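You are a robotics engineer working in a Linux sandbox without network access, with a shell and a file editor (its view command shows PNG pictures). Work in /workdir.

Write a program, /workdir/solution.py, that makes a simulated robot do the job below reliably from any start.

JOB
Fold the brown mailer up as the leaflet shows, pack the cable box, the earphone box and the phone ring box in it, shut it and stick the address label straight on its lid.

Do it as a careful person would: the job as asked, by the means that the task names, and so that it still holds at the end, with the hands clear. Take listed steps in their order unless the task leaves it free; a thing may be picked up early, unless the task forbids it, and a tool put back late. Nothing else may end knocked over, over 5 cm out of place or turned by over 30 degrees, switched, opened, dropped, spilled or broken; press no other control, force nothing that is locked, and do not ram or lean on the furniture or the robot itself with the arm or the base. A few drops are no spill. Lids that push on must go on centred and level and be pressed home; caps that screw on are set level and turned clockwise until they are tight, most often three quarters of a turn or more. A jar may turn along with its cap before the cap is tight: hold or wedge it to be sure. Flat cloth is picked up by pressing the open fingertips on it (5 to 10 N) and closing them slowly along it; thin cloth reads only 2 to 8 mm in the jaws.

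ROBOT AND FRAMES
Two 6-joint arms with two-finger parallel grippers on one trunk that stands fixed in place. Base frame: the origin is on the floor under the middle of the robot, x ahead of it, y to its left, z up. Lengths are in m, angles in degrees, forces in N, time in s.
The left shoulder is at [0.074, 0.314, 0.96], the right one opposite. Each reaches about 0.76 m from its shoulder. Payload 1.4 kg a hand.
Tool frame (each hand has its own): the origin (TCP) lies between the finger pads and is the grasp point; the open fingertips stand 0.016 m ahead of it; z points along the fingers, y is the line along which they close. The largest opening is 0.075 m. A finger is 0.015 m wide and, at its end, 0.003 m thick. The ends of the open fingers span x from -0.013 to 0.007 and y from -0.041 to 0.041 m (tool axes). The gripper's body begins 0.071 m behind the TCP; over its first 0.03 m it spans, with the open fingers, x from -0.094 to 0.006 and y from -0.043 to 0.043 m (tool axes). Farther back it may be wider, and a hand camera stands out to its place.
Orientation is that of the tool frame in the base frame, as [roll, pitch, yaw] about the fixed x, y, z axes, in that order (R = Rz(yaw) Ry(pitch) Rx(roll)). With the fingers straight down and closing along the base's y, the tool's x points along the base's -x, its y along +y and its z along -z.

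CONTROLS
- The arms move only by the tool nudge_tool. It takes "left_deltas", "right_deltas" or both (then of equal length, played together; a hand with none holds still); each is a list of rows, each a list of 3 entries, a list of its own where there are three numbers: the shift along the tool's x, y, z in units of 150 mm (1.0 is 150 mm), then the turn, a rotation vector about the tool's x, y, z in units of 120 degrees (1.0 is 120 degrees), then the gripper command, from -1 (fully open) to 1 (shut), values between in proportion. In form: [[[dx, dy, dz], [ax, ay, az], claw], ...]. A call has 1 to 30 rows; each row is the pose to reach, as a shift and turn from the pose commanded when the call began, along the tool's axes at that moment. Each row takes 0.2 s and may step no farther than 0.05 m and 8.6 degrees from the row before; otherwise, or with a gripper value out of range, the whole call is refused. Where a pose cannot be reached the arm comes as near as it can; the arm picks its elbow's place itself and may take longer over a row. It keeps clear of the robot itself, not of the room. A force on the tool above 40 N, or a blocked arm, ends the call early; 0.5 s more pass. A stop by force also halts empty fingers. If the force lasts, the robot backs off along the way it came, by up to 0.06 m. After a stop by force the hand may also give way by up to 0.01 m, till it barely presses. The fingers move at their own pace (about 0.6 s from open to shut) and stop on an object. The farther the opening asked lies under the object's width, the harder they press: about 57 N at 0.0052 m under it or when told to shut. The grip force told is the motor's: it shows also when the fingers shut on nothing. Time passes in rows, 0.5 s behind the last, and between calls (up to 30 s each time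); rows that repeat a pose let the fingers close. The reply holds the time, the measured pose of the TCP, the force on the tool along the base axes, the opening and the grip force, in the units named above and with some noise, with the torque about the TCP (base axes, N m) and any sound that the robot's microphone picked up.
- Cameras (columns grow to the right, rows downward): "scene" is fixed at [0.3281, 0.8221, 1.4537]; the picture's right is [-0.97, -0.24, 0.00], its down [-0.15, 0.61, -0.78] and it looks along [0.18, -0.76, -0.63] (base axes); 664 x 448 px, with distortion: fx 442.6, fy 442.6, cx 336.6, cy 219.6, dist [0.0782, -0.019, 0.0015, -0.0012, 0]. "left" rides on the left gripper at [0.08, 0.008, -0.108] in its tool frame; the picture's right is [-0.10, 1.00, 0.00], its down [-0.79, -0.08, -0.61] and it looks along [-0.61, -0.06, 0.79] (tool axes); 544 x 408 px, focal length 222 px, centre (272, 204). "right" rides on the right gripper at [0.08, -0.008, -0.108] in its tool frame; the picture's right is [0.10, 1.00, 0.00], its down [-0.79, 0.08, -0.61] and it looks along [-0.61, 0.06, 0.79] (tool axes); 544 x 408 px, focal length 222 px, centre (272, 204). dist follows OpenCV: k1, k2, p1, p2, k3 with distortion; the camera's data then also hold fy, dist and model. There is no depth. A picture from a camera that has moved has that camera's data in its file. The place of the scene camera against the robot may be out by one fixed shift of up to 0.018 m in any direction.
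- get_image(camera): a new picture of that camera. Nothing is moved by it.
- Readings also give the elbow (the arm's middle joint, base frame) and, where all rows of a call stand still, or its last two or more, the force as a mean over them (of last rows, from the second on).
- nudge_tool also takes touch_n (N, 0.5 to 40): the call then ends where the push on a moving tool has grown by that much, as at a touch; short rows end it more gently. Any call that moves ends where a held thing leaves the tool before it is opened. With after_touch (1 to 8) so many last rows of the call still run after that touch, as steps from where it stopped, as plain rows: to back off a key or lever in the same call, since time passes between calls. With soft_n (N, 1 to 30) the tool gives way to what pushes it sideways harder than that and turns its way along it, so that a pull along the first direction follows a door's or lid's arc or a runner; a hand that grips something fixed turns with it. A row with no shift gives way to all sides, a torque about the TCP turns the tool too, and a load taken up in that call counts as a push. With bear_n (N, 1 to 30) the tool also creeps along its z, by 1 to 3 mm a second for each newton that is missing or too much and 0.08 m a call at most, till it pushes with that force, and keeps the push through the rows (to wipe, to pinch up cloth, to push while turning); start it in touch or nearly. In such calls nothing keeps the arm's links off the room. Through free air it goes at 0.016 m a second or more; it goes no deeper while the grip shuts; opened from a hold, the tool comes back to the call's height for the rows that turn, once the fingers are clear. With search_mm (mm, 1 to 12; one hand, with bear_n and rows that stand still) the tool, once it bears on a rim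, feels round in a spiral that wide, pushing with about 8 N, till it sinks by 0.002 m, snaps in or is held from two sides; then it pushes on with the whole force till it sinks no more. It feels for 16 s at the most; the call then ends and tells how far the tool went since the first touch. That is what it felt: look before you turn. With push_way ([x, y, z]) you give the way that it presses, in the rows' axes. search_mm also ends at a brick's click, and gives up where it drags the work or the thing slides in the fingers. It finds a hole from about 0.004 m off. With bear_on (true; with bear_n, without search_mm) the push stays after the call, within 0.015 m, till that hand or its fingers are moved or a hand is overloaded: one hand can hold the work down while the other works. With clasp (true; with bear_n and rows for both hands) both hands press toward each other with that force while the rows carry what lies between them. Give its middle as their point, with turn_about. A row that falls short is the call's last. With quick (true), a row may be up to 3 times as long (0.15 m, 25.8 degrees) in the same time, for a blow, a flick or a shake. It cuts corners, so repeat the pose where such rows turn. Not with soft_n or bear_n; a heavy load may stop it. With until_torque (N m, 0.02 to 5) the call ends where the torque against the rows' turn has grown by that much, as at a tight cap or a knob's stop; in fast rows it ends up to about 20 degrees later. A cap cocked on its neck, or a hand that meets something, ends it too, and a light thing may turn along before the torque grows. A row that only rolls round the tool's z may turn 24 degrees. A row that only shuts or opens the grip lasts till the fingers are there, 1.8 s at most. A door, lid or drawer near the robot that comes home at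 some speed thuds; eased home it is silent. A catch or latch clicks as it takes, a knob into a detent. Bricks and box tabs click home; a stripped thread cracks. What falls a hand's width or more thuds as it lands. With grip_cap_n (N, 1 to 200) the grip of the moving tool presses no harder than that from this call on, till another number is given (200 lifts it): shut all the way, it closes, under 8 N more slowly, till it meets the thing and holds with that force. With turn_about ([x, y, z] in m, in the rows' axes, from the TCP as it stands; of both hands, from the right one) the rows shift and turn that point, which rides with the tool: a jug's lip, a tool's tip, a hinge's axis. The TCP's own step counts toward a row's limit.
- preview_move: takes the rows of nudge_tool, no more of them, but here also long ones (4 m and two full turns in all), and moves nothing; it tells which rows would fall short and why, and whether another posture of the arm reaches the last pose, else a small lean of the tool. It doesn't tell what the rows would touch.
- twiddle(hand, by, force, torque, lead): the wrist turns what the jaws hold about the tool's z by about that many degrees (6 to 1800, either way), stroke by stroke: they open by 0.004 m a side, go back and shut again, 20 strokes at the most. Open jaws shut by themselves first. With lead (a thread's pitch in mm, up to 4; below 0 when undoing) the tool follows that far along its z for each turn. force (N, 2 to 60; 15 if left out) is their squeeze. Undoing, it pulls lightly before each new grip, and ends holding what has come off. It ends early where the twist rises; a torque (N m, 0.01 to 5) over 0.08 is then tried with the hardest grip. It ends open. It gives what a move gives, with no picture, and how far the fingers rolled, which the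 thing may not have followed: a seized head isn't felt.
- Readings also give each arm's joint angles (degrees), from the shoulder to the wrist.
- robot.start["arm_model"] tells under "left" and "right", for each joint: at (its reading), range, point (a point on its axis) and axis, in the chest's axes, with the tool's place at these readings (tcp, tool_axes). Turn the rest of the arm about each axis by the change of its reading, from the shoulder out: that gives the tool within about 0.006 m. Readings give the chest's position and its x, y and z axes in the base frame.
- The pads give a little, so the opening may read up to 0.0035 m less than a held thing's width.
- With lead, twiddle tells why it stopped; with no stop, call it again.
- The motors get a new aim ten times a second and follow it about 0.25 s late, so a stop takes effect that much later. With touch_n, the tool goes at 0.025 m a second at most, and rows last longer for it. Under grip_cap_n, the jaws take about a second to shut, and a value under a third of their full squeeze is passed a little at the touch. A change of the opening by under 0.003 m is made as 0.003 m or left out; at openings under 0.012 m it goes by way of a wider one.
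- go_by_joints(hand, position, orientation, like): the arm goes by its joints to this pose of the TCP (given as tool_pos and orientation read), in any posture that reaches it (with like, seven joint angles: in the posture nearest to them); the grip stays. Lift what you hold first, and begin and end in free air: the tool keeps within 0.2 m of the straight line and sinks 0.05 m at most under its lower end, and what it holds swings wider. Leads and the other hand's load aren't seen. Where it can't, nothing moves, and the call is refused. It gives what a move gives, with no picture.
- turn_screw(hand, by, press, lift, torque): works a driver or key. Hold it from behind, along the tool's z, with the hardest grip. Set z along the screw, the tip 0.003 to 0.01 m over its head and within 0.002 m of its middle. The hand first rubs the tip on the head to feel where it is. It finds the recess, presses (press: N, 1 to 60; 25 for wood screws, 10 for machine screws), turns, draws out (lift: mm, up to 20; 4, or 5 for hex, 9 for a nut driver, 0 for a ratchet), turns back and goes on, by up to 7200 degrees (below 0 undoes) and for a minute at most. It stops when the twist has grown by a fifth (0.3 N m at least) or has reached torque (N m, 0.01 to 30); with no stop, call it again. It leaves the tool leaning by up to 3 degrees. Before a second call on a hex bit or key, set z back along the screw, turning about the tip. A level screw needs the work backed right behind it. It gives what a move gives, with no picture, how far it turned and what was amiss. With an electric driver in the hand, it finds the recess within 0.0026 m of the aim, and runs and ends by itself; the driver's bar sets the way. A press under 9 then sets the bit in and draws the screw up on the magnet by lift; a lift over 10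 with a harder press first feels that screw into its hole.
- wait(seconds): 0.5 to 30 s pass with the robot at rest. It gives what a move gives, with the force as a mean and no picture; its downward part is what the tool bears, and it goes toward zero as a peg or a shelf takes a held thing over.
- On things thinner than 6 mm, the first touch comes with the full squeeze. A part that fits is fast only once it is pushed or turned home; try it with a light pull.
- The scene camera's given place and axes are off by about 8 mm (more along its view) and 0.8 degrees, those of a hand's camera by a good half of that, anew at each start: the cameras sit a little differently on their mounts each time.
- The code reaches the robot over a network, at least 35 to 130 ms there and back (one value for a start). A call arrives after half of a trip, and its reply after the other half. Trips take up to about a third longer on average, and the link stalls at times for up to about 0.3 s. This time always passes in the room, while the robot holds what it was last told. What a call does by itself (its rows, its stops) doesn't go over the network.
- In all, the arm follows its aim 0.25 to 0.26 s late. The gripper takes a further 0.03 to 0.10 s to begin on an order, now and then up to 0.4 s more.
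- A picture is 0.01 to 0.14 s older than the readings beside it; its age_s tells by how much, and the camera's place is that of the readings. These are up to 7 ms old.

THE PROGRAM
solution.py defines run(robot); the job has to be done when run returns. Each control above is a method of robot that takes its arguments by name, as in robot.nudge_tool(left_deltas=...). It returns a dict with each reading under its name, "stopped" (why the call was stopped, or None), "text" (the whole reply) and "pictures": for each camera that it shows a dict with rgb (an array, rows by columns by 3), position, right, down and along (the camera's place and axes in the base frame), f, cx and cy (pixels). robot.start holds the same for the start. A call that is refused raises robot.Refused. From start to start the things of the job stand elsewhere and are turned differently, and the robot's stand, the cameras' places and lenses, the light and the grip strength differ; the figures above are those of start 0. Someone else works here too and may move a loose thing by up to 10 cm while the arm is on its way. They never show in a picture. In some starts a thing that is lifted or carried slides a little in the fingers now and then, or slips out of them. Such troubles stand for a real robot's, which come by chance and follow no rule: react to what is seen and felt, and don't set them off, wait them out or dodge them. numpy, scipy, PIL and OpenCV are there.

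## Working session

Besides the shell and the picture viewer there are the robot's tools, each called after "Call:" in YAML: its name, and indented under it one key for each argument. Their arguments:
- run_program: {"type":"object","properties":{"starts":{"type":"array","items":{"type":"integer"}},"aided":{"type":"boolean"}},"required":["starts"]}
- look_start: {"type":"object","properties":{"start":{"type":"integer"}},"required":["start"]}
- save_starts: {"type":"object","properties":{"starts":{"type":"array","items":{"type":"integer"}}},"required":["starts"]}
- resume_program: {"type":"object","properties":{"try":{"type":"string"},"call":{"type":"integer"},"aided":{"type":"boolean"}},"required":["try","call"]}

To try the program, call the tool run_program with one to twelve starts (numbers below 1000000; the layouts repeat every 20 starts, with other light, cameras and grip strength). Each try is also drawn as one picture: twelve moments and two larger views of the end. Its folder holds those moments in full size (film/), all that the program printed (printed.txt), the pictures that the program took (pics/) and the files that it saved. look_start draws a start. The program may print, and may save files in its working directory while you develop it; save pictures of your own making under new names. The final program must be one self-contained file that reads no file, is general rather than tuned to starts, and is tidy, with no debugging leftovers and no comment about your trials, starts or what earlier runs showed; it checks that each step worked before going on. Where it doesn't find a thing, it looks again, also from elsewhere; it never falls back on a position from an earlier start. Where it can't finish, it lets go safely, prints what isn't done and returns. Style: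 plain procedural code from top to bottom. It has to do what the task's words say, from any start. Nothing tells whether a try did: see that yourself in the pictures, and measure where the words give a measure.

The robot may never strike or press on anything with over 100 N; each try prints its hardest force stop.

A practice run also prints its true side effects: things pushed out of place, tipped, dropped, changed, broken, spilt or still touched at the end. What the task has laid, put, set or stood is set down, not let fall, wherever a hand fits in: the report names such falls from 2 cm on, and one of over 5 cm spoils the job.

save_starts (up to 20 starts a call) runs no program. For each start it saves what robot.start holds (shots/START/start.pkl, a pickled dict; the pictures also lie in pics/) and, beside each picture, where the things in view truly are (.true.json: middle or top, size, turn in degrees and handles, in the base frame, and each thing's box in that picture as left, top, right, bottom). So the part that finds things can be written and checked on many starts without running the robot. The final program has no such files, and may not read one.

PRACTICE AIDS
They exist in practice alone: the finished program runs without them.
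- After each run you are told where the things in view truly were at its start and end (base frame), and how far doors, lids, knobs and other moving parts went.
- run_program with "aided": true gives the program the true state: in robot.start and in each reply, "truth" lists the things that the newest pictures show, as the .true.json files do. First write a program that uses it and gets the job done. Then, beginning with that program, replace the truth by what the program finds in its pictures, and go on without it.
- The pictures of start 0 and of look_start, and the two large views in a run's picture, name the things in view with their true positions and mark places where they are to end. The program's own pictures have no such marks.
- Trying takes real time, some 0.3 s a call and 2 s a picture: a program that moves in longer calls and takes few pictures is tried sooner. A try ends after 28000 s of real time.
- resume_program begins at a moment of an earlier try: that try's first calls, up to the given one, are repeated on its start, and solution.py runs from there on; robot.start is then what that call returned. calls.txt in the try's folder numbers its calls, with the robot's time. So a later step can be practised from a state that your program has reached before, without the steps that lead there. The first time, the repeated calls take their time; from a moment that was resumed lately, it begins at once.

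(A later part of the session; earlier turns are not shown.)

```bash
cd /workdir; cat src/a_arm.py src/b_see.py
```

```text
"""Fold the brown mailer, pack three boxes in it, shut it and stick the address label on its lid.

Lengths are in mm, angles in degrees and forces in N. Hand poses are given in a work frame that stands on
the table under the thing in hand. For the mailer its X points right and its Y to the back wall.
"""
import itertools
import re
from types import SimpleNamespace
import cv2
import numpy as np
from scipy.ndimage import gaussian_filter1d, map_coordinates
from scipy.optimize import least_squares
from scipy.spatial.transform import Rotation
X,Y,Z=np.eye(3)
HANDS=('left','right')
SIDE={'left':-1,'right':1}
OTHER={'left':'right','right':'left'}
TABLE_TOP=750.
"# Everything that is known about the robot and the scene."
S=SimpleNamespace()
class Trouble(Exception):
    """A step did not work."""
"## Arms"
JOINT_AXES=np.array([Z,Y,Y,Y,-Z,X])
JOINT_POINTS=np.array([(60,0,919),(80,0,960),(80,0,1224),(325,0,1284),(399,0,1284),(434,0,1284.)])
JOINT_ZERO=np.array([0,0,90,0,90,0.])
JOINT_LOW=np.array([-148,-88,2,-88,2,-118.])
JOINT_HIGH=np.array([173,118,175,88,178,118.])
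"# N mm per radian."
JOINT_STIFFNESS=np.array([80,80,80,10,10,10.])*1000
DOWN=np.diag([-1.,1,-1])
"# Points of the hand: between the fingertips and between the pads."
TIP=np.array([0,0,16.])
PAD=np.array([0,0,4.])
def unit(v): return v/(np.linalg.norm(v,axis=-1,keepdims=True)+1e-12)
def rot(axis,degrees):
    """Rotation matrix for a turn about a unit axis."""
    x,y,z=axis; k=np.array([[0,-z,y],[z,0,-x],[-y,x,0.]]); t=np.radians(degrees)
    return np.eye(3)+np.sin(t)*k+(1-np.cos(t))*k@k
def arm(h,q):
    """Pose of the tool at joint angles q, with each joint's place, axis and link orientation."""
    s=SIDE[h]; R,t=np.eye(3),-300.*s*Y; places,axes,links=[],[],[]
    for i,(axis,point) in enumerate(zip(JOINT_AXES,JOINT_POINTS)):
        axis=axis*(s if i in(0,4,5) else 1); places.append(R@point+t); axes.append(R@axis)
        R=R@rot(axis,q[i]-JOINT_ZERO[i]); t=places[-1]-R@point; links.append(R)
    return R@[565.3,0,1240]+t,R@np.array([Z,Y,-X]),np.array(places),np.array(axes),links
def joints(h,p,R):
    """Joint angles, elbow up, for a pose of the tool, or None where it is too far."""
    s=SIDE[h]; z=R[:,2]; wrist=p-44*R[:,0]-166.3*z-[60,-300*s,960]
    turn=np.arctan2(wrist[1],wrist[0]); out=np.array([np.cos(turn),np.sin(turn),0]); across=np.array([-out[1],out[0],0])
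    link=unit(z-across*(z@across)); wrist=wrist-74*link; r,height=wrist@out-20,wrist[2]
    upper,fore,far=264,np.hypot(245,60),np.hypot(r,height)
    if far>=upper+fore: return None
    q2=np.pi/2-np.arctan2(height,r)-np.arccos(np.clip((upper**2+far**2-fore**2)/(2*upper*far),-1,1))
    slope=np.arctan2(60,245)-np.arctan2(height-upper*np.cos(q2),r-upper*np.sin(q2))
    q4=(np.arctan2(-link[2],link@out)-slope+np.pi)%(2*np.pi)-np.pi
    x=np.cross(across,link); q6=s*np.arctan2(R[:,0]@np.cross(z,x),R[:,0]@x)
    return np.degrees([s*turn,q2,slope-q2+np.pi/2,q4,np.pi/2-s*np.arcsin(np.clip(z@across,-1,1)),q6])
def slack(h,p,R):
    """How far the joints are from their limits at this pose, and the elbow from being straight."""
    q=joints(h,p,R)
    return -99 if q is None else min(*(q-JOINT_LOW),*(JOINT_HIGH-q),(q[2]-13.8)**2/150)
def read_pose(h,reading): return 1000*np.array(reading[h+'_tool_pos']),Rotation.from_euler('xyz',reading[h+'_orientation'],degrees=True).as_matrix()
"## Shapes"
"# Blocks round the right arm as (link, x from, x to, y from, y to, z from, z to); the first three follow the opening."
ARM_BLOCKS=np.array([(0,-15,8,-42,42,-10,16),(0,-50,8,-52,52,-40,-10),(0,-92,8,-62,62,-72,-48),(0,-96,8,-44,44,-103,-70),(0,-74,-14,-28,28,-190,-100),(0,62,100,-28,12,-140,-88),(0,0,70,-16,6,-125,-105),(1,-28,45,-26,26,-26,26),(2,-25,103,-28,28,-25,88),(3,0,280,-38,40,25,95),(4,-40,40,-42,42,0,300)],float)
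"# A finger's sections as (z, x of its sloping side, thickness); its straight side is at x = 6.5."
FINGER_SECTIONS=np.array([(-70,-80,24),(-53,-62,22),(-43,-53,18.5),(-33,-44,14.5),(-24,-36,10.5),(-15.5,-29,7),(-8,-23,5.2),(-1,-16.8,4.3),(5,-11.4,3.6),(10,-6.9,3.3),(13,-1.5,3.2),(16,1,3.2)])
def finger_points():
    """Points spread over the finger on the side of +y, with the jaws shut."""
    points=[]
    for z in np.arange(16,-70,-2.5):
        x0,thick=[np.interp(z,FINGER_SECTIONS[:,0],c) for c in FINGER_SECTIONS.T[1:]]
        for x in np.linspace(x0,6.5,int((6.5-x0)/4)+2): points+=[(x,0,z),(x,thick*(.35+.65*(x-x0)/(6.5-x0)),z)]
    return np.array(points)
FINGER=finger_points()
def arm_blocks(h,p,R,width):
    """Centres, axes and half sizes of the blocks round an arm."""
    p,R,places,_,links=arm(h,joints(h,p,R)); mirror=np.diag([1,SIDE[h],1]); link=ARM_BLOCKS[:,0].astype(int)
    spans=ARM_BLOCKS[:,1:].reshape(-1,3,2).copy(); spans[:3,1]-=np.array([-1,1])*(75-width)/2
    axes=(np.array([R,*links[4:0:-1]])@mirror)[link]
    return np.einsum('kij,kj->ki',axes,spans.mean(2))+np.array([p,*places[4:0:-1]])[link],axes,np.diff(spans)[...,0]/2
def blocks(*spans,origin=(0,0,0),R=np.eye(3)):
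    """Blocks from their spans along the axes of a frame."""
    spans=np.array(spans,float).reshape(-1,3,2)
    return spans.mean(2)@R.T+origin,np.tile(R,(len(spans),1,1)),np.diff(spans)[...,0]/2
def some(shape,part): return tuple(x[part] for x in shape)
def joined(*shapes): return tuple(np.concatenate(x) for x in zip(*shapes))
def gap(a,b):
    """Least distance between two sets of blocks, by separating axes."""
    A,B=np.broadcast_arrays(a[1].transpose(0,2,1)[:,None],b[1].transpose(0,2,1)[None])
    axes=np.concatenate([A,B,np.cross(A[:,:,:,None],B[:,:,None]).reshape(*A.shape[:2],9,3)],2)
    length=np.linalg.norm(axes,axis=-1,keepdims=True); axes=np.where(length>1e-3,axes/(length+1e-9),axes[:,:,:1])
    apart=abs(axes@(a[0][:,None]-b[0])[...,None])[...,0]
    return (apart-(abs(axes@a[1][:,None])*a[2][:,None,None]).sum(-1)-(abs(axes@b[1][None])*b[2][None,:,None]).sum(-1)).max(2).min()
TRUNK=blocks((-100,156,-500,500,740,850),(0,135,-365,-235,740,1000),(0,135,235,365,740,1000))
TABLE=blocks((150,1000,-900,900,700,TABLE_TOP))
def mailer_panels():
    """Each panel of the flat mailer: its parent, a point on its hinge, the way it folds up, and its outline."""
    def mirrored(*half): return [*half,*[(-x,y) for x,y in half[::-1]]]
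    panels={'base':(None,None,None,mirrored((88.3,-51.5),(88.3,51.5))),'front':('base',(0,-51.5),-X,mirrored((85,-51.5),(85,-109.5))),'back':('base',(0,51.5),X,mirrored((85,51.5),(85,109.3))),'lid':('back',(0,109.3),X,mirrored((77,109.3),(77,209))),'flap':('lid',(0,209),X,mirrored((73.3,209),(72,243),(66,256),(52,261.5)))}
    ear=[(85,108),(105.6,106),(131.3,91.8),(132.5,60.5),(128,54.5),(85,54.5)]
    wing=[(76.8,203),(126,186.6),(126.5,154.5),(112,135),(99,120.5),(86,113),(76.8,111.5)]
    for h,s in SIDE.items():
        for name,parent,hinge,outline in (('back ear','back',85,ear),('front ear','front',85,[(x,-y) for x,y in ear]),('outer','base',88.3,[(88.3,-53.2),(146.4,-53.2),(146.4,53.2),(88.3,53.2)]),('top',h+' outer',146.4,[(146.4,-49),(153.1,-49),(153.1,49),(146.4,49)]),('inner',h+' top',153.1,[(153.1,-49),(208.6,-46.6),(208.6,46.6),(153.1,49)]),('wing','lid',76.8,wing)):
            panels[h+' '+name]=(parent,(hinge*s,0),-s*Y,[(x*s,y) for x,y in outline])
    return panels
PANELS=mailer_panels()
HINGES=list(PANELS)[1:]
def panel_frames(fold):
    """Place of each panel at the given hinge angles; the base may also rock backward, roll to a side or be up."""
    rock,roll=rot(-X,fold.get('rock',0)),rot(Y,fold.get('roll',0))
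    back,side=np.array([0,51.5,1.5]),np.array([88.3*np.sign(fold.get('roll',0)),0,1.5])
    frames={'base':(roll@rock,roll@(back-rock@back-side)+side+fold.get('up',0)*Z)}
    for name in HINGES:
        parent,point,axis,_=PANELS[name]; turn,point=rot(axis,fold.get(name,0)),np.array([*point,1.5]); R,t=frames[parent]
        frames[name]=(R@turn,R@(point-turn@point)+t)
    return frames
def sides_of(outline):
    """Outward normals and offsets of a convex outline's sides."""
    corners=np.array(outline,float); normals=unit((np.roll(corners,-1,0)-corners)[:,::-1]*[1,-1])
    normals*=np.sign(((corners-corners.mean(0))*normals).sum(1))[:,None]
    return normals,(corners*normals).sum(1)
def outside(points,name):
    """How far points, in a panel's own frame, lie outside its outline."""
    normals,offsets=sides_of(PANELS[name][3])
    return (points[...,:2]@normals.T-offsets).max(-1)
def panel_points(name):
    corners=np.array(PANELS[name][3])
    grid=np.stack(np.meshgrid(*[np.linspace(a,b,int((b-a)/14)+2) for a,b in zip(corners.min(0),corners.max(0))]),-1).reshape(-1,2)
    points=np.vstack([grid[outside(grid,name)<.1],corners,(corners+np.roll(corners,1,0))/2])
    return np.c_[points,np.full(len(points),1.5)]
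PANEL_POINTS={name:panel_points(name) for name in PANELS}
def sheet(fold):
    """Points spread over the whole mailer."""
    return np.vstack([PANEL_POINTS[name]@R.T+t for name,(R,t) in panel_frames(fold).items()])
def point_gap(points,shape):
    """Least distance, along their axes, from blocks to points."""
    return (abs((points-shape[0][:,None])@shape[1])-shape[2][:,None]).max(2).min()
"## Cameras"
"# The outer and inner outline of an open finger as its own hand's camera sees it."
FINGER_OUTER=np.array([(6.4,39.6,11.2),(6.5,40.4,6.3),(6.5,41.5,.2),(6.6,42.6,-7),(6.8,44.4,-15.5),(6.9,48,-24),(7,51.9,-33.7),(7.1,55.9,-43.4),(7.2,59.6,-53.1)])
FINGER_INNER=np.array([(3.7,37.3,14.8),(-1.5,36.6,13),(-6.9,36.6,9.9),(-11.4,36.8,5.1),(-16.8,36.8,-1),(-23,37.1,-8.2),(-29.2,37.5,-15.5),(-36.2,37.9,-24),(-43.9,38.4,-32.5)])
def project(picture,pose,points):
    """Pixels at which a camera at this pose sees the points."""
    local=(points-pose[0])@pose[1]; x,y=np.moveaxis(local[...,:2]/np.maximum(local[...,2:],1),-1,0)
    if 'dist' in picture:
        k1,k2,p1,p2,k3=picture['dist']; r=np.minimum(x*x+y*y,2); grow=1+k1*r+k2*r**2+k3*r**3
        x,y=x*grow+2*p1*x*y+p2*(r+2*x*x),y*grow+p1*(r+2*y*y)+2*p2*x*y
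    return np.stack([picture['f']*x+picture['cx']-.5,picture.get('fy',picture['f'])*y+picture['cy']-.5],-1)
def given_pose(picture):
    u,_,v=np.linalg.svd(np.array([picture['right'],picture['down'],picture['along']]).T)
    return 1000*np.array(picture['position']),u@v
def shifted(pose,by): return pose[0]+by[:3],Rotation.from_rotvec(by[3:],degrees=True).as_matrix()@pose[1]
def sample(image,pixels):
    """The image's values at the pixels, and 0 outside it."""
    return map_coordinates(image,[pixels[...,1],pixels[...,0]],order=1)
def peak_offset(before,peak,after): return np.clip(.5*(before-after)/(before-2*peak+after-1e-9),-1,1)
def find_mount(h,picture):
    """Pose of a hand's camera in its tool frame, from the outlines of the open fingers."""
    s=SIDE[h]; right=unit(np.array([.0974*s,.9952,0])); along=np.array([-.6093,.0596*s,.7908]); along=unit(along-right*(along@right))
    drawn=np.array([79.8,-8*s,-107.8]),np.array([right,np.cross(along,right),along]).T
    image=cv2.GaussianBlur(picture['rgb'][...,0]**.7,(0,0),.7); steps=np.linspace(0,8,25)
    points=np.array([np.array([np.interp(steps,range(9),c) for c in outline.T]).T*[1,k,1]-.46*Y for k in(1,-1) for outline in(FINGER_OUTER,FINGER_INNER)])
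    def pixels(by): return project(picture,shifted(drawn,by),points)
    normals=unit(np.gradient(pixels(np.zeros(6)),axis=1))[...,::-1]*[1,-1]*np.array([1,-1,-1,1])[:,None,None]
    def contrast(by): at=pixels(by); return np.clip(sample(image,at+1.5*normals)-sample(image,at-1.5*normals),-5,5).sum()
    by=max((np.r_[drawn[1]@shift,0,0,0] for shift in itertools.product(range(-10,11),range(-10,11),(-9,-4.5,0,4.5,9))),key=contrast)
    for reach in(3,2,2):
        at,t=pixels(by),np.arange(-reach,reach+.01,.25)
        slope=gaussian_filter1d(sample(image,at[:,:,None]+t[:,None]*normals[:,:,None]),2,axis=2,order=1)
        k=slope[...,1:-1].argmax(2)[...,None]+1; near=[np.take_along_axis(slope,k+i,2)[...,0] for i in(-1,0,1)]
        edges=at+normals*(t[k[...,0]]+.25*peak_offset(*near))[...,None]; weight=np.clip(near[1]/.6,0,1)/.3
        def misfit(x): return np.r_[(((pixels(x)-edges)*normals).sum(2)*weight).ravel(),x[:3]/4,x[3:]/.17]
        by=least_squares(misfit,by,loss='soft_l1').x
    return shifted(drawn,by)
def make_view(camera,picture,reading):
    """A picture with its log brightness, its two log colour ratios and the joint angles that go with it."""
    rgb=picture['rgb'].astype(np.float32); log=np.log(cv2.GaussianBlur(rgb,(0,0),.9)+3)
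    return SimpleNamespace(camera=camera,picture=picture,light=np.log(rgb.mean(2)+6),red=log[...,0]-log[...,1],yellow=log[...,1]-log[...,2],q={h:joints(h,*read_pose(h,reading)) for h in HANDS},width={h:1000*reading[h+'_gripper_width'] for h in HANDS})
def camera_pose(view,errors=None):
    """Where the view's camera truly is."""
    error=(errors or S.errors)[view.camera]
    if view.camera=='scene': return shifted(given_pose(view.picture),error)
    p,R=arm(view.camera,view.q[view.camera]+error)[:2]; mount=S.mounts[view.camera]
    return p+R@mount[0],R@mount[1]
"## Fitting shapes to pictures"
def solid(outlines,height,piece=14):
    """Flat convex bodies: their faces as planes, and their edges cut into short pieces."""
    planes,pieces,owners=[],[],[]
    for k,outline in enumerate(outlines):
        normals,offsets=sides_of(outline); faces=[(0,0,1,height),(0,0,-1,0),*np.c_[normals,0*offsets,offsets]]
        planes.append(faces+[faces[0]]*(10-len(faces))); corners=np.array(outline,float)
        edges=[(np.r_[a,z],np.r_[b,z]) for a,b in zip(corners,np.roll(corners,1,0)) for z in(0,height)]
        if height>8: edges+=[(np.r_[a,0],np.r_[a,height]) for a in corners]
        for a,b in edges:
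            cuts=np.linspace(a,b,int(np.linalg.norm(b-a)/piece+1.5)); pieces+=zip(cuts,cuts[1:]); owners+=[k]*(len(cuts)-1)
    return SimpleNamespace(planes=np.array(planes,float),pieces=np.array(pieces),owners=np.array(owners))
def moved_planes(planes,R,t):
    normals=planes[...,:3]@R.transpose(0,2,1)
    return np.concatenate([normals,planes[...,3:]+normals@t[...,None]],2)
def block_planes(shape,pad):
    centres,axes,halves=shape
    return moved_planes(np.concatenate([np.tile(np.r_[np.eye(3),-np.eye(3)],(len(halves),1,1)),np.tile(halves+pad,2)[...,None]],2),axes,centres)
def arm_planes(view):
    """The faces of the robot's parts, which hide what lies behind them."""
    out=[block_planes(TRUNK,0)]
    for h in HANDS:
        p,R=arm(h,view.q[h]+S.errors[h])[:2]; w=view.width[h]/2; own=h==view.camera; pad=1.5 if own else 6
        fingers=np.array([[(1,0,0,6.5+pad),(0,0,1,16+pad),(0,-k,0,pad-w),(0,k,.25,w+7+pad),(-.75,0,.66,12.5+pad),(0,0,-1,72)] for k in(1,-1)])
        out+=[block_planes(some(arm_blocks(h,p,R,75),[3] if own else slice(3,None)),pad),moved_planes(fingers,np.array([R,R]),np.array([p,p]))]
    return np.concatenate(out)
def first_hit(eye,points,planes,shrink=0):
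    """Where the rays from the eye through the points first meet a body, in parts of the way to each point."""
    flat=planes.reshape(-1,4).astype(np.float32); rate=(points-eye).astype(np.float32)@flat[:,:3].T+np.float32(1e-9)
    t=((flat[:,3]-shrink-flat[:,:3]@eye).astype(np.float32)/rate).reshape(len(points),*planes.shape[:2]); leaving=(rate>0).reshape(t.shape)
    enter,leave=np.where(leaving,0,t).max(2),np.where(leaving,t,np.inf).min(2)
    return np.where(enter<leave,enter,np.inf).min(1)
def edge_clues(view,pose,planes,ends,mask,reach,inner):
    """For each piece of edge in view: its number, its normal in the picture, and likely edges along that normal."""
    eye,middle=pose[0],ends.mean(1); pixels=project(view.picture,pose,ends); centre=pixels.mean(1); depth=(middle-eye)@pose[1][:,2]
    along=pixels[:,1]-pixels[:,0]; normal=unit(along)[:,::-1]*[1,-1]; size=np.array(mask.shape[::-1])
    seen=np.flatnonzero((depth>40)&(centre>3).all(1)&(centre<size-4).all(1)&(np.linalg.norm(along,axis=1)>1.5))
    seen=seen[first_hit(eye,middle[seen],planes,.3)>1-1/depth[seen]]
    pixel=normal[seen]@pose[1][:,:2].T*(depth[seen]/view.picture['f'])[:,None]; arms=arm_planes(view)
    def covered(bodies,offsets,limit): return np.array([first_hit(eye,middle[seen]+k*pixel,bodies)<limit for k in offsets])
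    left2,left,right,right2=covered(planes,(-2.5,-.3,.3,2.5),9)
    outline=(left&left2&~right&~right2)|(right&right2&~left&~left2)
    keep=(outline|(inner&left&right&left2&right2))&~covered(arms,(-2,2),np.where(outline,1.3,1)).any(0)
    seen,outline=seen[keep],outline[keep]; normal=normal[seen]*np.where(left[keep],1,-1)[:,None]
    t=np.arange(-reach-4,reach+4.1,.5); line=centre[seen,None,None]+t[:,None,None]*normal[:,None,None]+np.linspace(-.4,.4,5)[:,None]*along[seen,None,None]
    inside,light=sample(mask,line).mean(2),sample(view.light,line).mean(2)
    step=-gaussian_filter1d(inside,2.6,order=1)*3.6*np.clip(np.roll(inside,5,1)+.5,0,1)*np.clip(.5-np.roll(inside,-5,1),0,1)
    shade=np.hypot(gaussian_filter1d(light,1.8,order=1)*25,np.maximum(gaussian_filter1d(light,4)-gaussian_filter1d(light,1.5),0)*25)
    shade=.5*np.tanh(shade)*np.clip(np.minimum(np.roll(inside,6,1),np.roll(inside,-6,1))+.3,0,1)
    strength=np.where(outline[:,None],step,shade); before,peak,after=strength[:,7:-9],strength[:,8:-8],strength[:,9:-7]
    order=np.argsort(np.where((peak>before)&(peak>=after),-peak,0),1)[:,:5]
    offsets=np.take_along_axis(t[8:-8]+.5*peak_offset(before,peak,after),order,1)
    weights=np.take_along_axis(np.where((peak>before)&(peak>=after),np.clip(peak,0,1)**2,0),order,1)
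    known=abs(inside[:,abs(t)<5]).mean(1)>.5
    return SimpleNamespace(seen=seen,normal=normal,offsets=offsets,weights=weights,outline=outline&known,noise=np.hypot(.8,view.picture['f']/depth[seen]),centre=centre[seen])
def fit(views,masks,shape,place,start,covariance,reaches,inner=False):
    """Adjust a shape's parameters, and any camera errors behind them, until its edges lie on those of the pictures.

    place(x) gives the bodies' frames and the views' camera poses. The result also counts the pieces of outline
    that were found and missed, and weighs the evidence of all edges.
    """
    x,prior=start.copy(),np.linalg.inv(covariance); free=np.flatnonzero(np.diag(covariance)>1e-5)
    def edges(R,t): return shape.pieces@R[shape.owners].transpose(0,2,1)+t[shape.owners,None]
    for reach in reaches:
        R,t,poses=place(x); ends,planes=edges(R,t),moved_planes(shape.planes,R,t)
        clues=[edge_clues(view,pose,planes,ends,mask,reach,inner and reach<12) for view,pose,mask in zip(views,poses,masks)]
        def across(x):
            R,t,poses=place(x); middles=edges(R,t).mean(1)
            return np.concatenate([(project(view.picture,pose,middles[c.seen])*c.normal).sum(1) for view,pose,c in zip(views,poses,clues)])
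        here=across(x); slopes=np.zeros((len(here),len(x)))
        for k in free: slopes[:,k]=(across(x+.05*np.eye(len(x))[k])-here)/.05
        offsets,weights,outline,noise=[np.concatenate([getattr(c,name) for c in clues]) for name in('offsets','weights','outline','noise')]
        spread=np.minimum(((slopes@covariance)*slopes).sum(1),(reach/2)**2); change=np.zeros(len(x))
        for cooling in .55**np.arange(9):
            variance=noise**2+cooling*spread; likely=weights*np.exp(-.5*(offsets-(slopes@change)[:,None])**2/variance[:,None])
            share=likely/(likely.sum(1,keepdims=True)+.03); trust=.5/variance
            information=slopes.T@(slopes*(trust*share.sum(1))[:,None])+prior
            change=np.linalg.solve(information,slopes.T@(trust*(share*offsets).sum(1))+prior@(start-x))
        x=x+change
    found=share.sum(1)>.5
    dbg(setattr(S,'clues',(clues,found,slopes@change)))
    evidence=(np.log((likely.sum(1)+.03)/.1)*np.where(outline,1,.5)).sum()-(x-start)@prior@(x-start)
    evidence+=.15*sum(covered_area(view,pose,planes,mask) for view,pose,mask in zip(views,poses,masks))
    return SimpleNamespace(x=x,covariance=np.linalg.inv(information),found=(outline&found).sum(),missed=(outline&~found).sum(),evidence=evidence)
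CAMERAS=('left','right','scene')
"# How far each camera error may stray between two looks; the joints have some play."
PLAY=np.diag(np.r_[[.25]*12,[.3]*3,[.02]*3]**2)
def fit_thing(views,mask_of,shape,frames,start,doubt,reaches=(14,8,5),inner=False):
    """Fit a thing's parameters together with the cameras' errors; frames(parameters) places its bodies."""
    n=len(start); covariance=np.zeros((n+18,n+18)); covariance[:n,:n]=np.diag(np.square(doubt)); covariance[n:,n:]=S.doubt+PLAY
    def errors(x): return dict(zip(CAMERAS,x[n:].reshape(3,6)))
    def place(x): return *frames(x[:n]),[camera_pose(view,errors(x)) for view in views]
    result=fit(views,[mask_of(view) for view in views],shape,place,np.r_[start,S.usual],covariance,reaches,inner)
    result.errors,result.doubt,result.x=errors(result.x),result.covariance[n:,n:],result.x[:n]
    result.good=result.found>=6 and result.missed<.3*result.found
    return result
def adopt(result):
    """Work with the camera errors of this fit from now on, and let them correct the usual ones."""
    S.errors=result.errors; gain=S.doubt@np.linalg.inv(S.doubt+PLAY)
    S.usual=S.usual+gain@(np.concatenate([S.errors[c] for c in CAMERAS])-S.usual)
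    S.doubt=S.doubt-gain@(S.doubt+PLAY-result.doubt)@gain.T+.03*PLAY
def coarse_rays(view,pose):
    """Points on the rays through every eighth pixel, row by row."""
    picture=view.picture; v,u=np.mgrid[4:view.light.shape[0]:8,4:view.light.shape[1]:8]
    return pose[0]+np.c_[(u.ravel()-picture['cx'])/picture['f'],(v.ravel()-picture['cy'])/picture['f'],np.ones(u.size)]@pose[1].T
def covered_area(view,pose,planes,mask):
    """How much of the mask the bodies explain; what they cover outside it counts against them."""
    rays=coarse_rays(view,pose); hit=first_hit(pose[0],rays,planes); covered=np.isfinite(hit)
    return mask[4::8,4::8].ravel()[covered]@np.isinf(first_hit(pose[0],rays[covered],arm_planes(view)))
def unhidden(view,mask):
    """The mask, with 0 wherever an arm is in the way."""
    pose=camera_pose(view); free=np.isinf(first_hit(pose[0],coarse_rays(view,pose),arm_planes(view))).reshape(mask[4::8,4::8].shape)
    return np.pad(mask*cv2.resize(free*1.,mask.shape[::-1]),1)
def search(views,parts,xs,ys,yaws):
    """The pose (x, y, yaw) on the table at which a pattern of (mask, points, weight) parts is seen best."""
    places=np.array([(x,y,TABLE_TOP) for x in xs for y in ys]); scores=np.zeros((len(yaws),len(places)))
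    for view in views:
        pose=camera_pose(view); shown=first_hit(pose[0],places,block_planes(S.obstacles.get('leaflet',TRUNK),0))>1
        for mask_of,points,weight in parts:
            mask=unhidden(view,cv2.GaussianBlur(mask_of(view),(0,0),1.5))
            for k,yaw in enumerate(yaws):
                pixels=project(view.picture,pose,places[:,None]+points@rot(Z,yaw).T)+1.5
                u,v=np.moveaxis(np.clip(pixels,0,np.array(mask.shape[::-1])-1).astype(int),-1,0); scores[k]+=weight*mask[v,u].mean(1)*shown
    k,i=np.unravel_index(scores.argmax(),scores.shape)
    return np.r_[places[i,:2],yaws[k]]
def around(middle,span,step): return middle+np.arange(-span,span+.1,step)
def patch(length,width,height,n=4):
    """Points over a level rectangle."""
    return np.array([(x*length,y*width,height) for x in np.linspace(-.42,.42,n) for y in np.linspace(-.42,.42,n)])
def border(length,width,height,n=5):
    """Points along the sides of a level rectangle."""
    return np.array([(x*length,y*width,height) for t in np.linspace(-.4,.4,n) for k in(-.5,.5) for x,y in((t,k),(k,t))])
def block_shape(length,width,height): return solid([[(x*length/2,y*width/2) for x,y in((-1,-1),(1,-1),(1,1),(-1,1))]],height,10)
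def standing(x):
    """The frame of a thing at x, y, yaw and height."""
    return rot(Z,x[2])[None],np.array([[x[0],x[1],TABLE_TOP+x[3]]])
"## Colours"
def table_grid(view,height=0,step=5):
    """Points spread over the table's front part, and their pixels."""
    x,y=np.meshgrid(np.arange(120,800,step),np.arange(-650,700,step),indexing='ij'); points=np.stack([x,y,0*x+TABLE_TOP+height],-1)
    return points,project(view.picture,camera_pose(view),points)
def learn_wood(view):
    """Note the table's colour in this camera; all other colours are told from it."""
    pixels=table_grid(view)[1]; red,yellow,light=[sample(image,pixels).ravel() for image in(view.red,view.yellow,view.light)]
    wood=(light>3.9)&(yellow-red>.15); counts,edges=np.histogram(red[wood],np.arange(-.2,.4,.01))
    wood&=abs(red-edges[gaussian_filter1d(counts*1.,1.5).argmax()]-.005)<.03
    S.wood[view.camera]=np.median(red[wood]),np.median(yellow[wood])
def tint(view): return view.red-S.wood[view.camera][0],view.yellow-S.wood[view.camera][1],cv2.GaussianBlur(view.light,(0,0),.8)
def all_of(*tests): return np.clip(np.minimum.reduce(tests),-1,1)
def card_mask(view):
    """1 where the picture shows card, -1 where it shows something else, and 0 where it is too dark to tell."""
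    red,_,light=tint(view)
    return all_of((red-.0425)/.034,(.36-red)/.04)*np.clip((light-3.3)/.4,0,1)
def blue_mask(view):
    red,yellow,_=tint(view)
    return all_of((-.76-red-yellow)/.12)
def orange_mask(view):
    red,yellow,_=tint(view)
    return all_of((red-.22)/.08,(yellow-.6*red+.3)/.1)
def white_mask(view):
    red,yellow,light=tint(view)
    return all_of((-.17-yellow)/.05,np.maximum(np.minimum((red+yellow+.425)/.035,(light-3.95)/.15),(light-4.75)/.15),(red+yellow+.6)/.05)
def label_mask(view):
    _,yellow,light=tint(view)
    return all_of((-.15-yellow)/.06,(cv2.morphologyEx(light,cv2.MORPH_CLOSE,np.ones((3,3)))-4.45)/.2)
def slate_mask(view):
    """The dark, bluish grey of the tray and the feeder."""
    red,yellow,light=tint(view)
    return all_of((-.38-red-yellow)/.06,(4.6-light)/.2)
def paper_mask(view):
    red,yellow,light=tint(view)
    return all_of((red+yellow+.35)/.03,np.maximum((-.1-yellow)/.05,(red-.04)/.03),(light-4.2)/.2)
```

```bash
cd /workdir; cat src/c_move.py src/d_look.py src/e_hold.py
```

```text
"## Moving"
def call(name,**arguments):
    try: reply=getattr(S.robot,name)(**arguments)
    except S.robot.Refused as error: raise Trouble('%s was refused: %s'%(name,error))
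    if 'left_tool_pos' in reply: S.reading=reply
    S.clicked=S.clicked or 'click' in str(reply.get('heard'))
    dbg(note(name,reply))
    return reply
def rest(seconds): call('wait',seconds=seconds)
def require(condition,complaint):
    if not condition: raise Trouble(complaint)
def work_at(x,y,yaw): S.place=np.array([x,y,yaw],float)
def work_frame(): return np.r_[S.place[:2],TABLE_TOP],rot(Z,S.place[2])
def hand(heading=0,pitch=0,lean=0):
    """Orientation of a hand that points down and closes along X, then pitched to point back, leant and turned."""
    return rot(Z,90+heading)@rot(X,lean)@rot(Y,-pitch)@DOWN
def fingertip(side,width): return TIP+side*width/2*Y
def levers(h,p,R,tip):
    """Joint angles at a pose in the work frame, and how the point tip shifts and turns with each joint."""
    origin,frame=work_frame(); point=origin+frame@p; q=joints(h,point-frame@R@tip,frame@R)
    if q is None: raise Trouble('the %s hand cannot reach its place'%h)
    places,axes=arm(h,q)[2:4]
    return q,np.cross(axes,point-places)@frame,axes@frame
def aim(h,p,R,width=None,tip=TIP,force=(0,0,0),moment=(0,0,0)):
    """The command that brings the hand's point tip to p and makes its soft joints push with a force and a moment (N mm)."""
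    q,shifts,turns=levers(h,np.array(p,float),R,tip); give=np.degrees((shifts@force+turns@moment)/JOINT_STIFFNESS)
    return SimpleNamespace(command=arm(h,q-S.errors[h]+give)[:2],pose=arm(h,q)[:2],width=width)
def compliance(h,p,R,tip):
    shifts=levers(h,p,R,tip)[1]
    return shifts.T/JOINT_STIFFNESS@shifts
def true_pose(h): return arm(h,joints(h,*read_pose(h,S.reading))+S.errors[h])[:2]
def where(h,tip=TIP):
    """Place of a point of the hand, and the hand's orientation, in the work frame."""
    (p,R),(origin,frame)=true_pose(h),work_frame()
    return (p+R@tip-origin)@frame,frame.T@R
def opening(h): return 1000*S.reading[h+'_gripper_width']
def stand_still(h):
    """Take the hand's measured pose as its command, as the robot does after a stop."""
    pose=read_pose(h,S.reading); S.aims[h]=SimpleNamespace(command=pose,pose=pose,width=S.aims[h].width if h in S.aims else opening(h))
def between(a,b,t):
    turn=Rotation.from_matrix(a[1].T@b[1]).as_rotvec()
    return a[0]+t*(b[0]-a[0]),a[1]@Rotation.from_rotvec(t*turn).as_matrix()
def angle_between(A,B): return np.degrees(np.arccos(np.clip((np.trace(A.T@B)-1)/2,-1,1)))
def rows_along(last,aims,step):
    """Aims in steps short enough for one row each."""
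    rows=[]
    for goal in aims:
        (p0,R0),(p1,R1)=last.command,goal.command; n=int(max(np.linalg.norm(p1-p0)/step,angle_between(R0,R1)/7.5))+1
        width=last.width if goal.width is None else goal.width
        rows+=[SimpleNamespace(command=between(last.command,goal.command,k/n),pose=between(last.pose,goal.pose,k/n),width=width) for k in range(1,n+1)]
        last=rows[-1]
    return rows
def room(h,goal,width,others=(),folds=()):
    """Margins (mm) of an aim: to the joint limits, the trunk, the table, the things on it, other blocks and the mailer."""
    margins=[3*min(slack(h,*goal.command),slack(h,*goal.pose))]
    if margins[0]<0: return margins
    commanded,true=arm_blocks(h,*goal.command,width),arm_blocks(h,*goal.pose,width); body=some(true,slice(2,None)); origin,frame=work_frame()
    margins+=[gap(some(commanded,slice(9)),TRUNK)-9,2*gap(body,TABLE),gap(true,joined(*S.obstacles.values()))]
    return margins+[gap(commanded,other) for other in others]+[2*point_gap(sheet(S.fold|fold)@frame.T+origin,body) for fold in folds]
def best(options,margins):
    """The option whose least margin is the largest."""
    def score(option):
        try: found=margins(option)
        except Trouble: return -999
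        return min(found)+.02*np.minimum(found,40).sum()
    return max(options,key=score)
def delta(start,row):
    (p0,R0),(p,R)=start.command,row.command
    return [((p-p0)@R0/150).tolist(),(Rotation.from_matrix(R0.T@R).as_rotvec(degrees=True)/120).tolist(),float(np.clip(1-row.width/37.5,-1,1))]
def checked_deltas(rows,n):
    """The first n rows as the robot takes them; where an arm would touch the trunk, they are edged away from it."""
    for _ in range(4):
        deltas={h+'_deltas':[delta(S.aims[h],row) for row in rows[h][:n]] for h in rows}
        preview=call('preview_move',**deltas)['text']; short=re.search(r'(left|right) hand would fall short: row (\d+)',preview)
        if 'fall short' not in preview: return deltas
        require(short and 'body' in preview,preview); h,first=short[1],int(short[2])-1
        dbg(print('   edged',preview[:110]))
        rows[h][first:]=[SimpleNamespace(command=(row.command[0]+5*X,row.command[1]),pose=row.pose,width=row.width) for row in rows[h][first:]]
    raise Trouble(preview)
def move(paths,step=30,**options):
    """Take one or both hands through their aims."""
    rows={h:rows_along(S.aims[h],aims,step) for h,aims in paths.items()}; restarts=0
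    dbg(audit(rows,step))
    while any(rows.values()):
        n=min(30,max(map(len,rows.values())))
        for h in rows:
            rows[h]+=[(rows[h] or[S.aims[h]])[-1]]*(n-len(rows[h]))
            n=next((k for k in range(1,n) if angle_between(S.aims[h].command[1],rows[h][k].command[1])>115),n)
        reply=call('nudge_tool',**checked_deltas(rows,n),**options); stopped=reply['stopped']
        for h in rows: S.aims[h]=rows[h][n-1]
        if stopped or 'out of reach' in reply['text']:
            idle={h:[S.aims[h]] for h in HANDS if h not in rows}
            for h in HANDS: stand_still(h)
            restarts+=1; require('left the tool' in str(stopped) and restarts<6,'a move was stopped: %s'%stopped); move(idle)
            done=re.search(r'row (\d+)',stopped); n=min(n,int(done.group(1))) if done else n
            rows={h:rows_along(S.aims[h],rows[h][n-1:],step+1) for h in rows}
        else: rows={h:rows[h][n:] for h in rows}
def go(h,*aims,**options): move({h:aims},**options)
def settle(h,p,R,width=None,tip=TIP):
    """Bring the hand to a place in spite of its joints' friction; returns what had to be added to the aim."""
    trim=np.zeros(3)
    for last in(False,False,True):
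        go(h,aim(h,p+trim,R,width,tip),step=12); miss=p-where(h,tip)[0]
        if last or np.linalg.norm(miss)<2: return trim
        trim=trim+.8*miss
def in_base(h,p,R,width=None):
    origin,frame=work_frame()
    return aim(h,(p-origin)@frame,frame.T@R,width)
def park(*hands,width=None): move({h:[in_base(h,(270,-330*SIDE[h],984),rot(Z,30*SIDE[h])@DOWN,width)] for h in hands},step=45)
"## Looking"
MAILER=solid([panel[3] for panel in PANELS.values()],3)
FOLDS=['rock','roll','up']+HINGES
def pictures(*cameras):
    views=[make_view(camera,call('get_image',camera=camera)['pictures'][camera],S.reading) for camera in cameras]
    dbg(keep(views))
    return views
def mailer_points(): origin,frame=work_frame(); return sheet(S.fold)@frame.T+origin
def mailer_frames(x):
    turn=rot(Z,x[2]); R,t=map(np.array,zip(*panel_frames(dict(zip(FOLDS,x[3:]))).values()))
    return turn@R,t@turn.T+[*x[:2],TABLE_TOP]
def fit_mailer(views,place,fold,moved=(),shift=6,reaches=(14,8,5)):
    """Fit the mailer from a guess; the hinges that were just moved are the least sure."""
    doubt=[shift,shift,shift/2]+[9 if name in moved else 2.5 if name in HINGES else .6 for name in FOLDS]
    return fit_thing(views,card_mask,MAILER,mailer_frames,np.r_[place,[fold.get(name,0) for name in FOLDS]],doubt,reaches,True)
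def search_mailer(views,fold,xs,ys,yaws):
    points=sheet(fold)
    return search(views,[(card_mask,points[::len(points)//110],1)],xs,ys,yaws)
def look(expected={},*others,lost=False):
    """Measure the mailer's place and folds, which are expected to be as given, or else as in one of the others.

    Where that does not fit, or a step was broken off, the hinges that were worked on are tried at all angles.
    """
    views=pictures(*CAMERAS); folds=[S.fold|expected|other for other in({},*others)]; S.stirred|=set(expected)
    def likeliest(guesses,*loose):
        results=[fit_mailer(views,place,fold,S.stirred if lost else expected,*loose) for place,fold in guesses]
        return max(results,key=lambda result:result.evidence+4*(result is results[0]))
    def varied(result,name,angles):
        place,fold=result.x[:3],dict(zip(FOLDS,result.x[3:]))
        return likeliest([(place,fold)]+[(place,fold|{name:angle}) for angle in angles])
    result=likeliest([(S.place,fold) for fold in folds])
    if lost or not result.good:
        x,y,yaw=S.place; guesses=[(search_mailer(views,fold,around(x,120,12),around(y,120,12),around(yaw,42,7)),fold) for fold in folds]
        result=likeliest([(S.place,folds[0])]+guesses,12,(24,14,8,5))
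        for name in FOLDS:
            if name in S.stirred and(lost or not result.good): result=varied(result,name,range(0,121,15))
        for name in('back','lid','front'):
            if not result.good: result=varied(result,name,result.x[3+FOLDS.index(name)]+np.array([-24,-12,12,24]))
    dbg(judge(result,views))
    require(result.good,'the mailer was not seen clearly')
    adopt(result); work_at(*result.x[:3]); S.fold=dict(zip(FOLDS,result.x[3:]))|{'roll':0,'up':0}|S.locked
    S.stirred=set()
    if S.fold['rock']<8: S.fold['rock']=0
    for h in S.grips: note_grip(h,S.grips[h][0])
def locate(name,h,finder):
    """Look for a thing from one place after another."""
    for x,y,turn in((270,330,30),(300,360,-10),(330,220,-30),(350,440,30),(330,120,0)):
        go(h,in_base(h,(x,-y*SIDE[h],984),rot(Z,turn*SIDE[h])@DOWN),step=45); result=finder(pictures(h,'scene'))
        dbg(judge_thing(name,result))
        if result.good: return result
    raise Trouble('the %s was not found'%name)
def find_blank(views): return fit_mailer(views,search_mailer(views,{},range(200,520,12),range(-170,180,12),around(-90,60,6)),{},(),12,(24,14,8,5))
def find_block(views,mask_of,size,foot,xs,ys,yaws,*known):
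    """Search a part of the table for a block of one colour, and measure its x, y, yaw and height above the table."""
    length,width,height=size; top=foot+height
    guess=search(views,[(mask_of,patch(length,width,top),1),(mask_of,border(length+26,width+26,top),-.7)],xs,ys,yaws)
    guesses=[np.r_[guess+[0,0,turn],foot] for turn in(0,90) if turn==0 or np.ptp(yaws)>90]+list(known)
    return max((fit_thing(views,mask_of,block_shape(*size),standing,guess,[8,8,10,1.5],(22,14,10,6,4)) for guess in guesses),key=lambda result:result.evidence)
def held_block(h,views,mask_of,size,middle,axes):
    """Measure how a block sits in a hand now, from its middle and its axes in the tool frame as it was taken."""
    p,R=true_pose(h); poses=[camera_pose(view) for view in views]
    def moved(x): return middle+[x[0],0,x[1]],rot(Y,x[2])@axes
    def place(x):
        centre,turn=moved(x); turn=R@turn
        return turn[None],(p+R@centre-turn[:,2]*size[2]/2)[None],poses
    result=fit(views,[mask_of(view) for view in views],block_shape(*size),place,np.zeros(3),np.diag([4.,3,5])**2,(24,14,8) if views[0].camera==h else(8,5,4))
    dbg(judge_held('',result))
    return moved(result.x*(result.found>=6))
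def find_label(views): return find_block(views,label_mask,LABEL,74,range(280,620,9),range(-560,-180,9),around(-90,30,15))
def find_tray(views):
    guess=search(views,[(slate_mask,border(230,130,8),1),(slate_mask,border(285,185,8),-1)],range(220,660,14),range(130,560,14),range(0,180,10))
    return fit_thing(views,slate_mask,block_shape(250,150,14),standing,np.r_[guess,0],[12,12,8,.5],(18,10,6))
def leaning(x):
    """The frame of the leaflet at x, y and yaw."""
    return (rot(Z,x[2])@rot(X,60))[None],np.array([[x[0],x[1],TABLE_TOP]])
def find_leaflet(views):
    inside,beyond=[(border(420+grow,297+grow,0,8)+148*Y)@rot(X,60).T for grow in(-30,40)]
    guess=search(views,[(paper_mask,inside,1),(paper_mask,beyond,-1)],range(480,820,14),range(-260,260,14),around(-90,18,6))
    result=fit_thing(views,paper_mask,solid([[(-210,0),(210,0),(210,297),(-210,297)]],2,20),leaning,guess,[15,15,5],(18,10,6))
    result.good=result.found>max(25,1.5*result.missed)
    return result
"## Touching and holding the mailer"
def frames_at(fold): return panel_frames(S.fold|fold)
def on(name,x,y,z=1.5,fold={}):
    """A point of a panel, given as it lies in the flat mailer."""
    R,t=frames_at(fold)[name]
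    return R@(x,y,z)+t
def touch(h,name,spot,fold,R,push,width=0,tip=TIP,away=0,drag=0,face=1):
    """The aim that lays a finger against a panel's outside (or inside, face -1) at the given folds, and pushes."""
    S.stirred|=set(fold); axes,origin=frames_at(fold)[name]; out=-face*axes[:,2]; p=axes@(*spot,0)+origin+np.arange(50)[:,None]*out
    fingers=np.vstack([(FINGER+width/2*Y)*[1,k,1] for k in(-1,1) if k*tip[1]>=0]); local=(p[:,None]+(fingers-tip)@R.T-origin)@axes
    free=np.argmin(((face*(local[...,2]-1.5)>-1.5)&(outside(local,name)<0)).any(1))
    return aim(h,p[free]+away*out,R,width,tip,drag-push*out)
def pin(h,spots,push,pull,path,folds,twist=0,high=90,headings=(0,45,90)):
    """Press the card to the table at a spot (x, y, opening) that is clear of the other hand's path and of the folds to come."""
    s=SIDE[h]; others=[arm_blocks(OTHER[h],*goal.command,0) for goal in path if slack(OTHER[h],*goal.command)>-20]; force=(*pull,-push)
    options=[(np.array([x,y,3.]),hand(heading*s,pitch),width) for x,y,width in spots for heading in headings for pitch in(5,10,15,25,35)]
    p,R,width=best(options,lambda o:room(h,aim(h,o[0],o[1],force=force),o[2],others,folds)+[o[2]-47])
    go(h,aim(h,p+high*Z-50*R[:,2]*[1,1,0],R,width),aim(h,p+12*Z,R),step=40); go(h,aim(h,p,R,force=-3*Z),step=4)
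    go(h,aim(h,where(h)[0],R,force=force,moment=twist*Z),step=12)
def unpin(h):
    p,R=where(h); go(h,aim(h,p+3*Z,R),aim(h,p+80*Z-50*R[:,2]*[1,1,0],R),step=25)
def note_grip(h,name):
    """Remember how the hand sits on the panel that it holds."""
    (p,R),(axes,origin)=where(h,PAD),frames_at({})[name]; S.grips[h]=name,(p-origin)@axes,axes.T@R
def holding(h,fold={},force=(0,0,0),moment=(0,0,0)):
    """The aim that keeps the hand's hold on its panel at the given folds."""
    S.stirred|=set(fold)-{'up','roll'}; name,p,R=S.grips[h]; axes,origin=frames_at(fold)[name]
    return aim(h,axes@p+origin,axes@R,None,PAD,force,moment)
def wall_grip(h,width,back=0,fold={}):
    """The aim at which a hand takes the front wall near its own end."""
    s=SIDE[h]; z=rot(Z,38*s)@Y; x=-s*np.cross(Z,z); R=frames_at(fold)['front'][0]@np.array([x,np.cross(z,x),z]).T
    return aim(h,on('front',50*s,-96,1.5,fold)-back*R[:,2],R,width,PAD)
def take_wall(h):
    """Pinch the front wall; where it leans far out, the closing fingers draw it up."""
    if h in S.grips: return
    lean=max(69-S.fold['front']-S.fold['rock'],0); width=min(50+lean,75)
    go(h,wall_grip(h,width,70,{'front':S.fold['front']+lean}),step=25); look(); S.fold['front']+=lean
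    go(h,wall_grip(h,width,55),wall_grip(h,width),step=25); go(h,*[wall_grip(h,0)]*3)
    require(1.2<opening(h)<5,'the front wall is not between the fingers')
    axes,origin=frames_at({})['front']; p,R=wall_grip(h,0).pose; base,frame=work_frame()
    S.grips[h]='front',((p+R@PAD-base)@frame-origin)@axes,(frame@axes).T@R
def free_wall(h):
    if h in S.grips:
        del S.grips[h]; p,R=where(h); go(h,*[aim(h,p,R,40)]*2,aim(h,p-75*R[:,2],R),step=20)
        if not S.grips and not S.locked: S.fold['front']=55; S.stirred.add('front')
```

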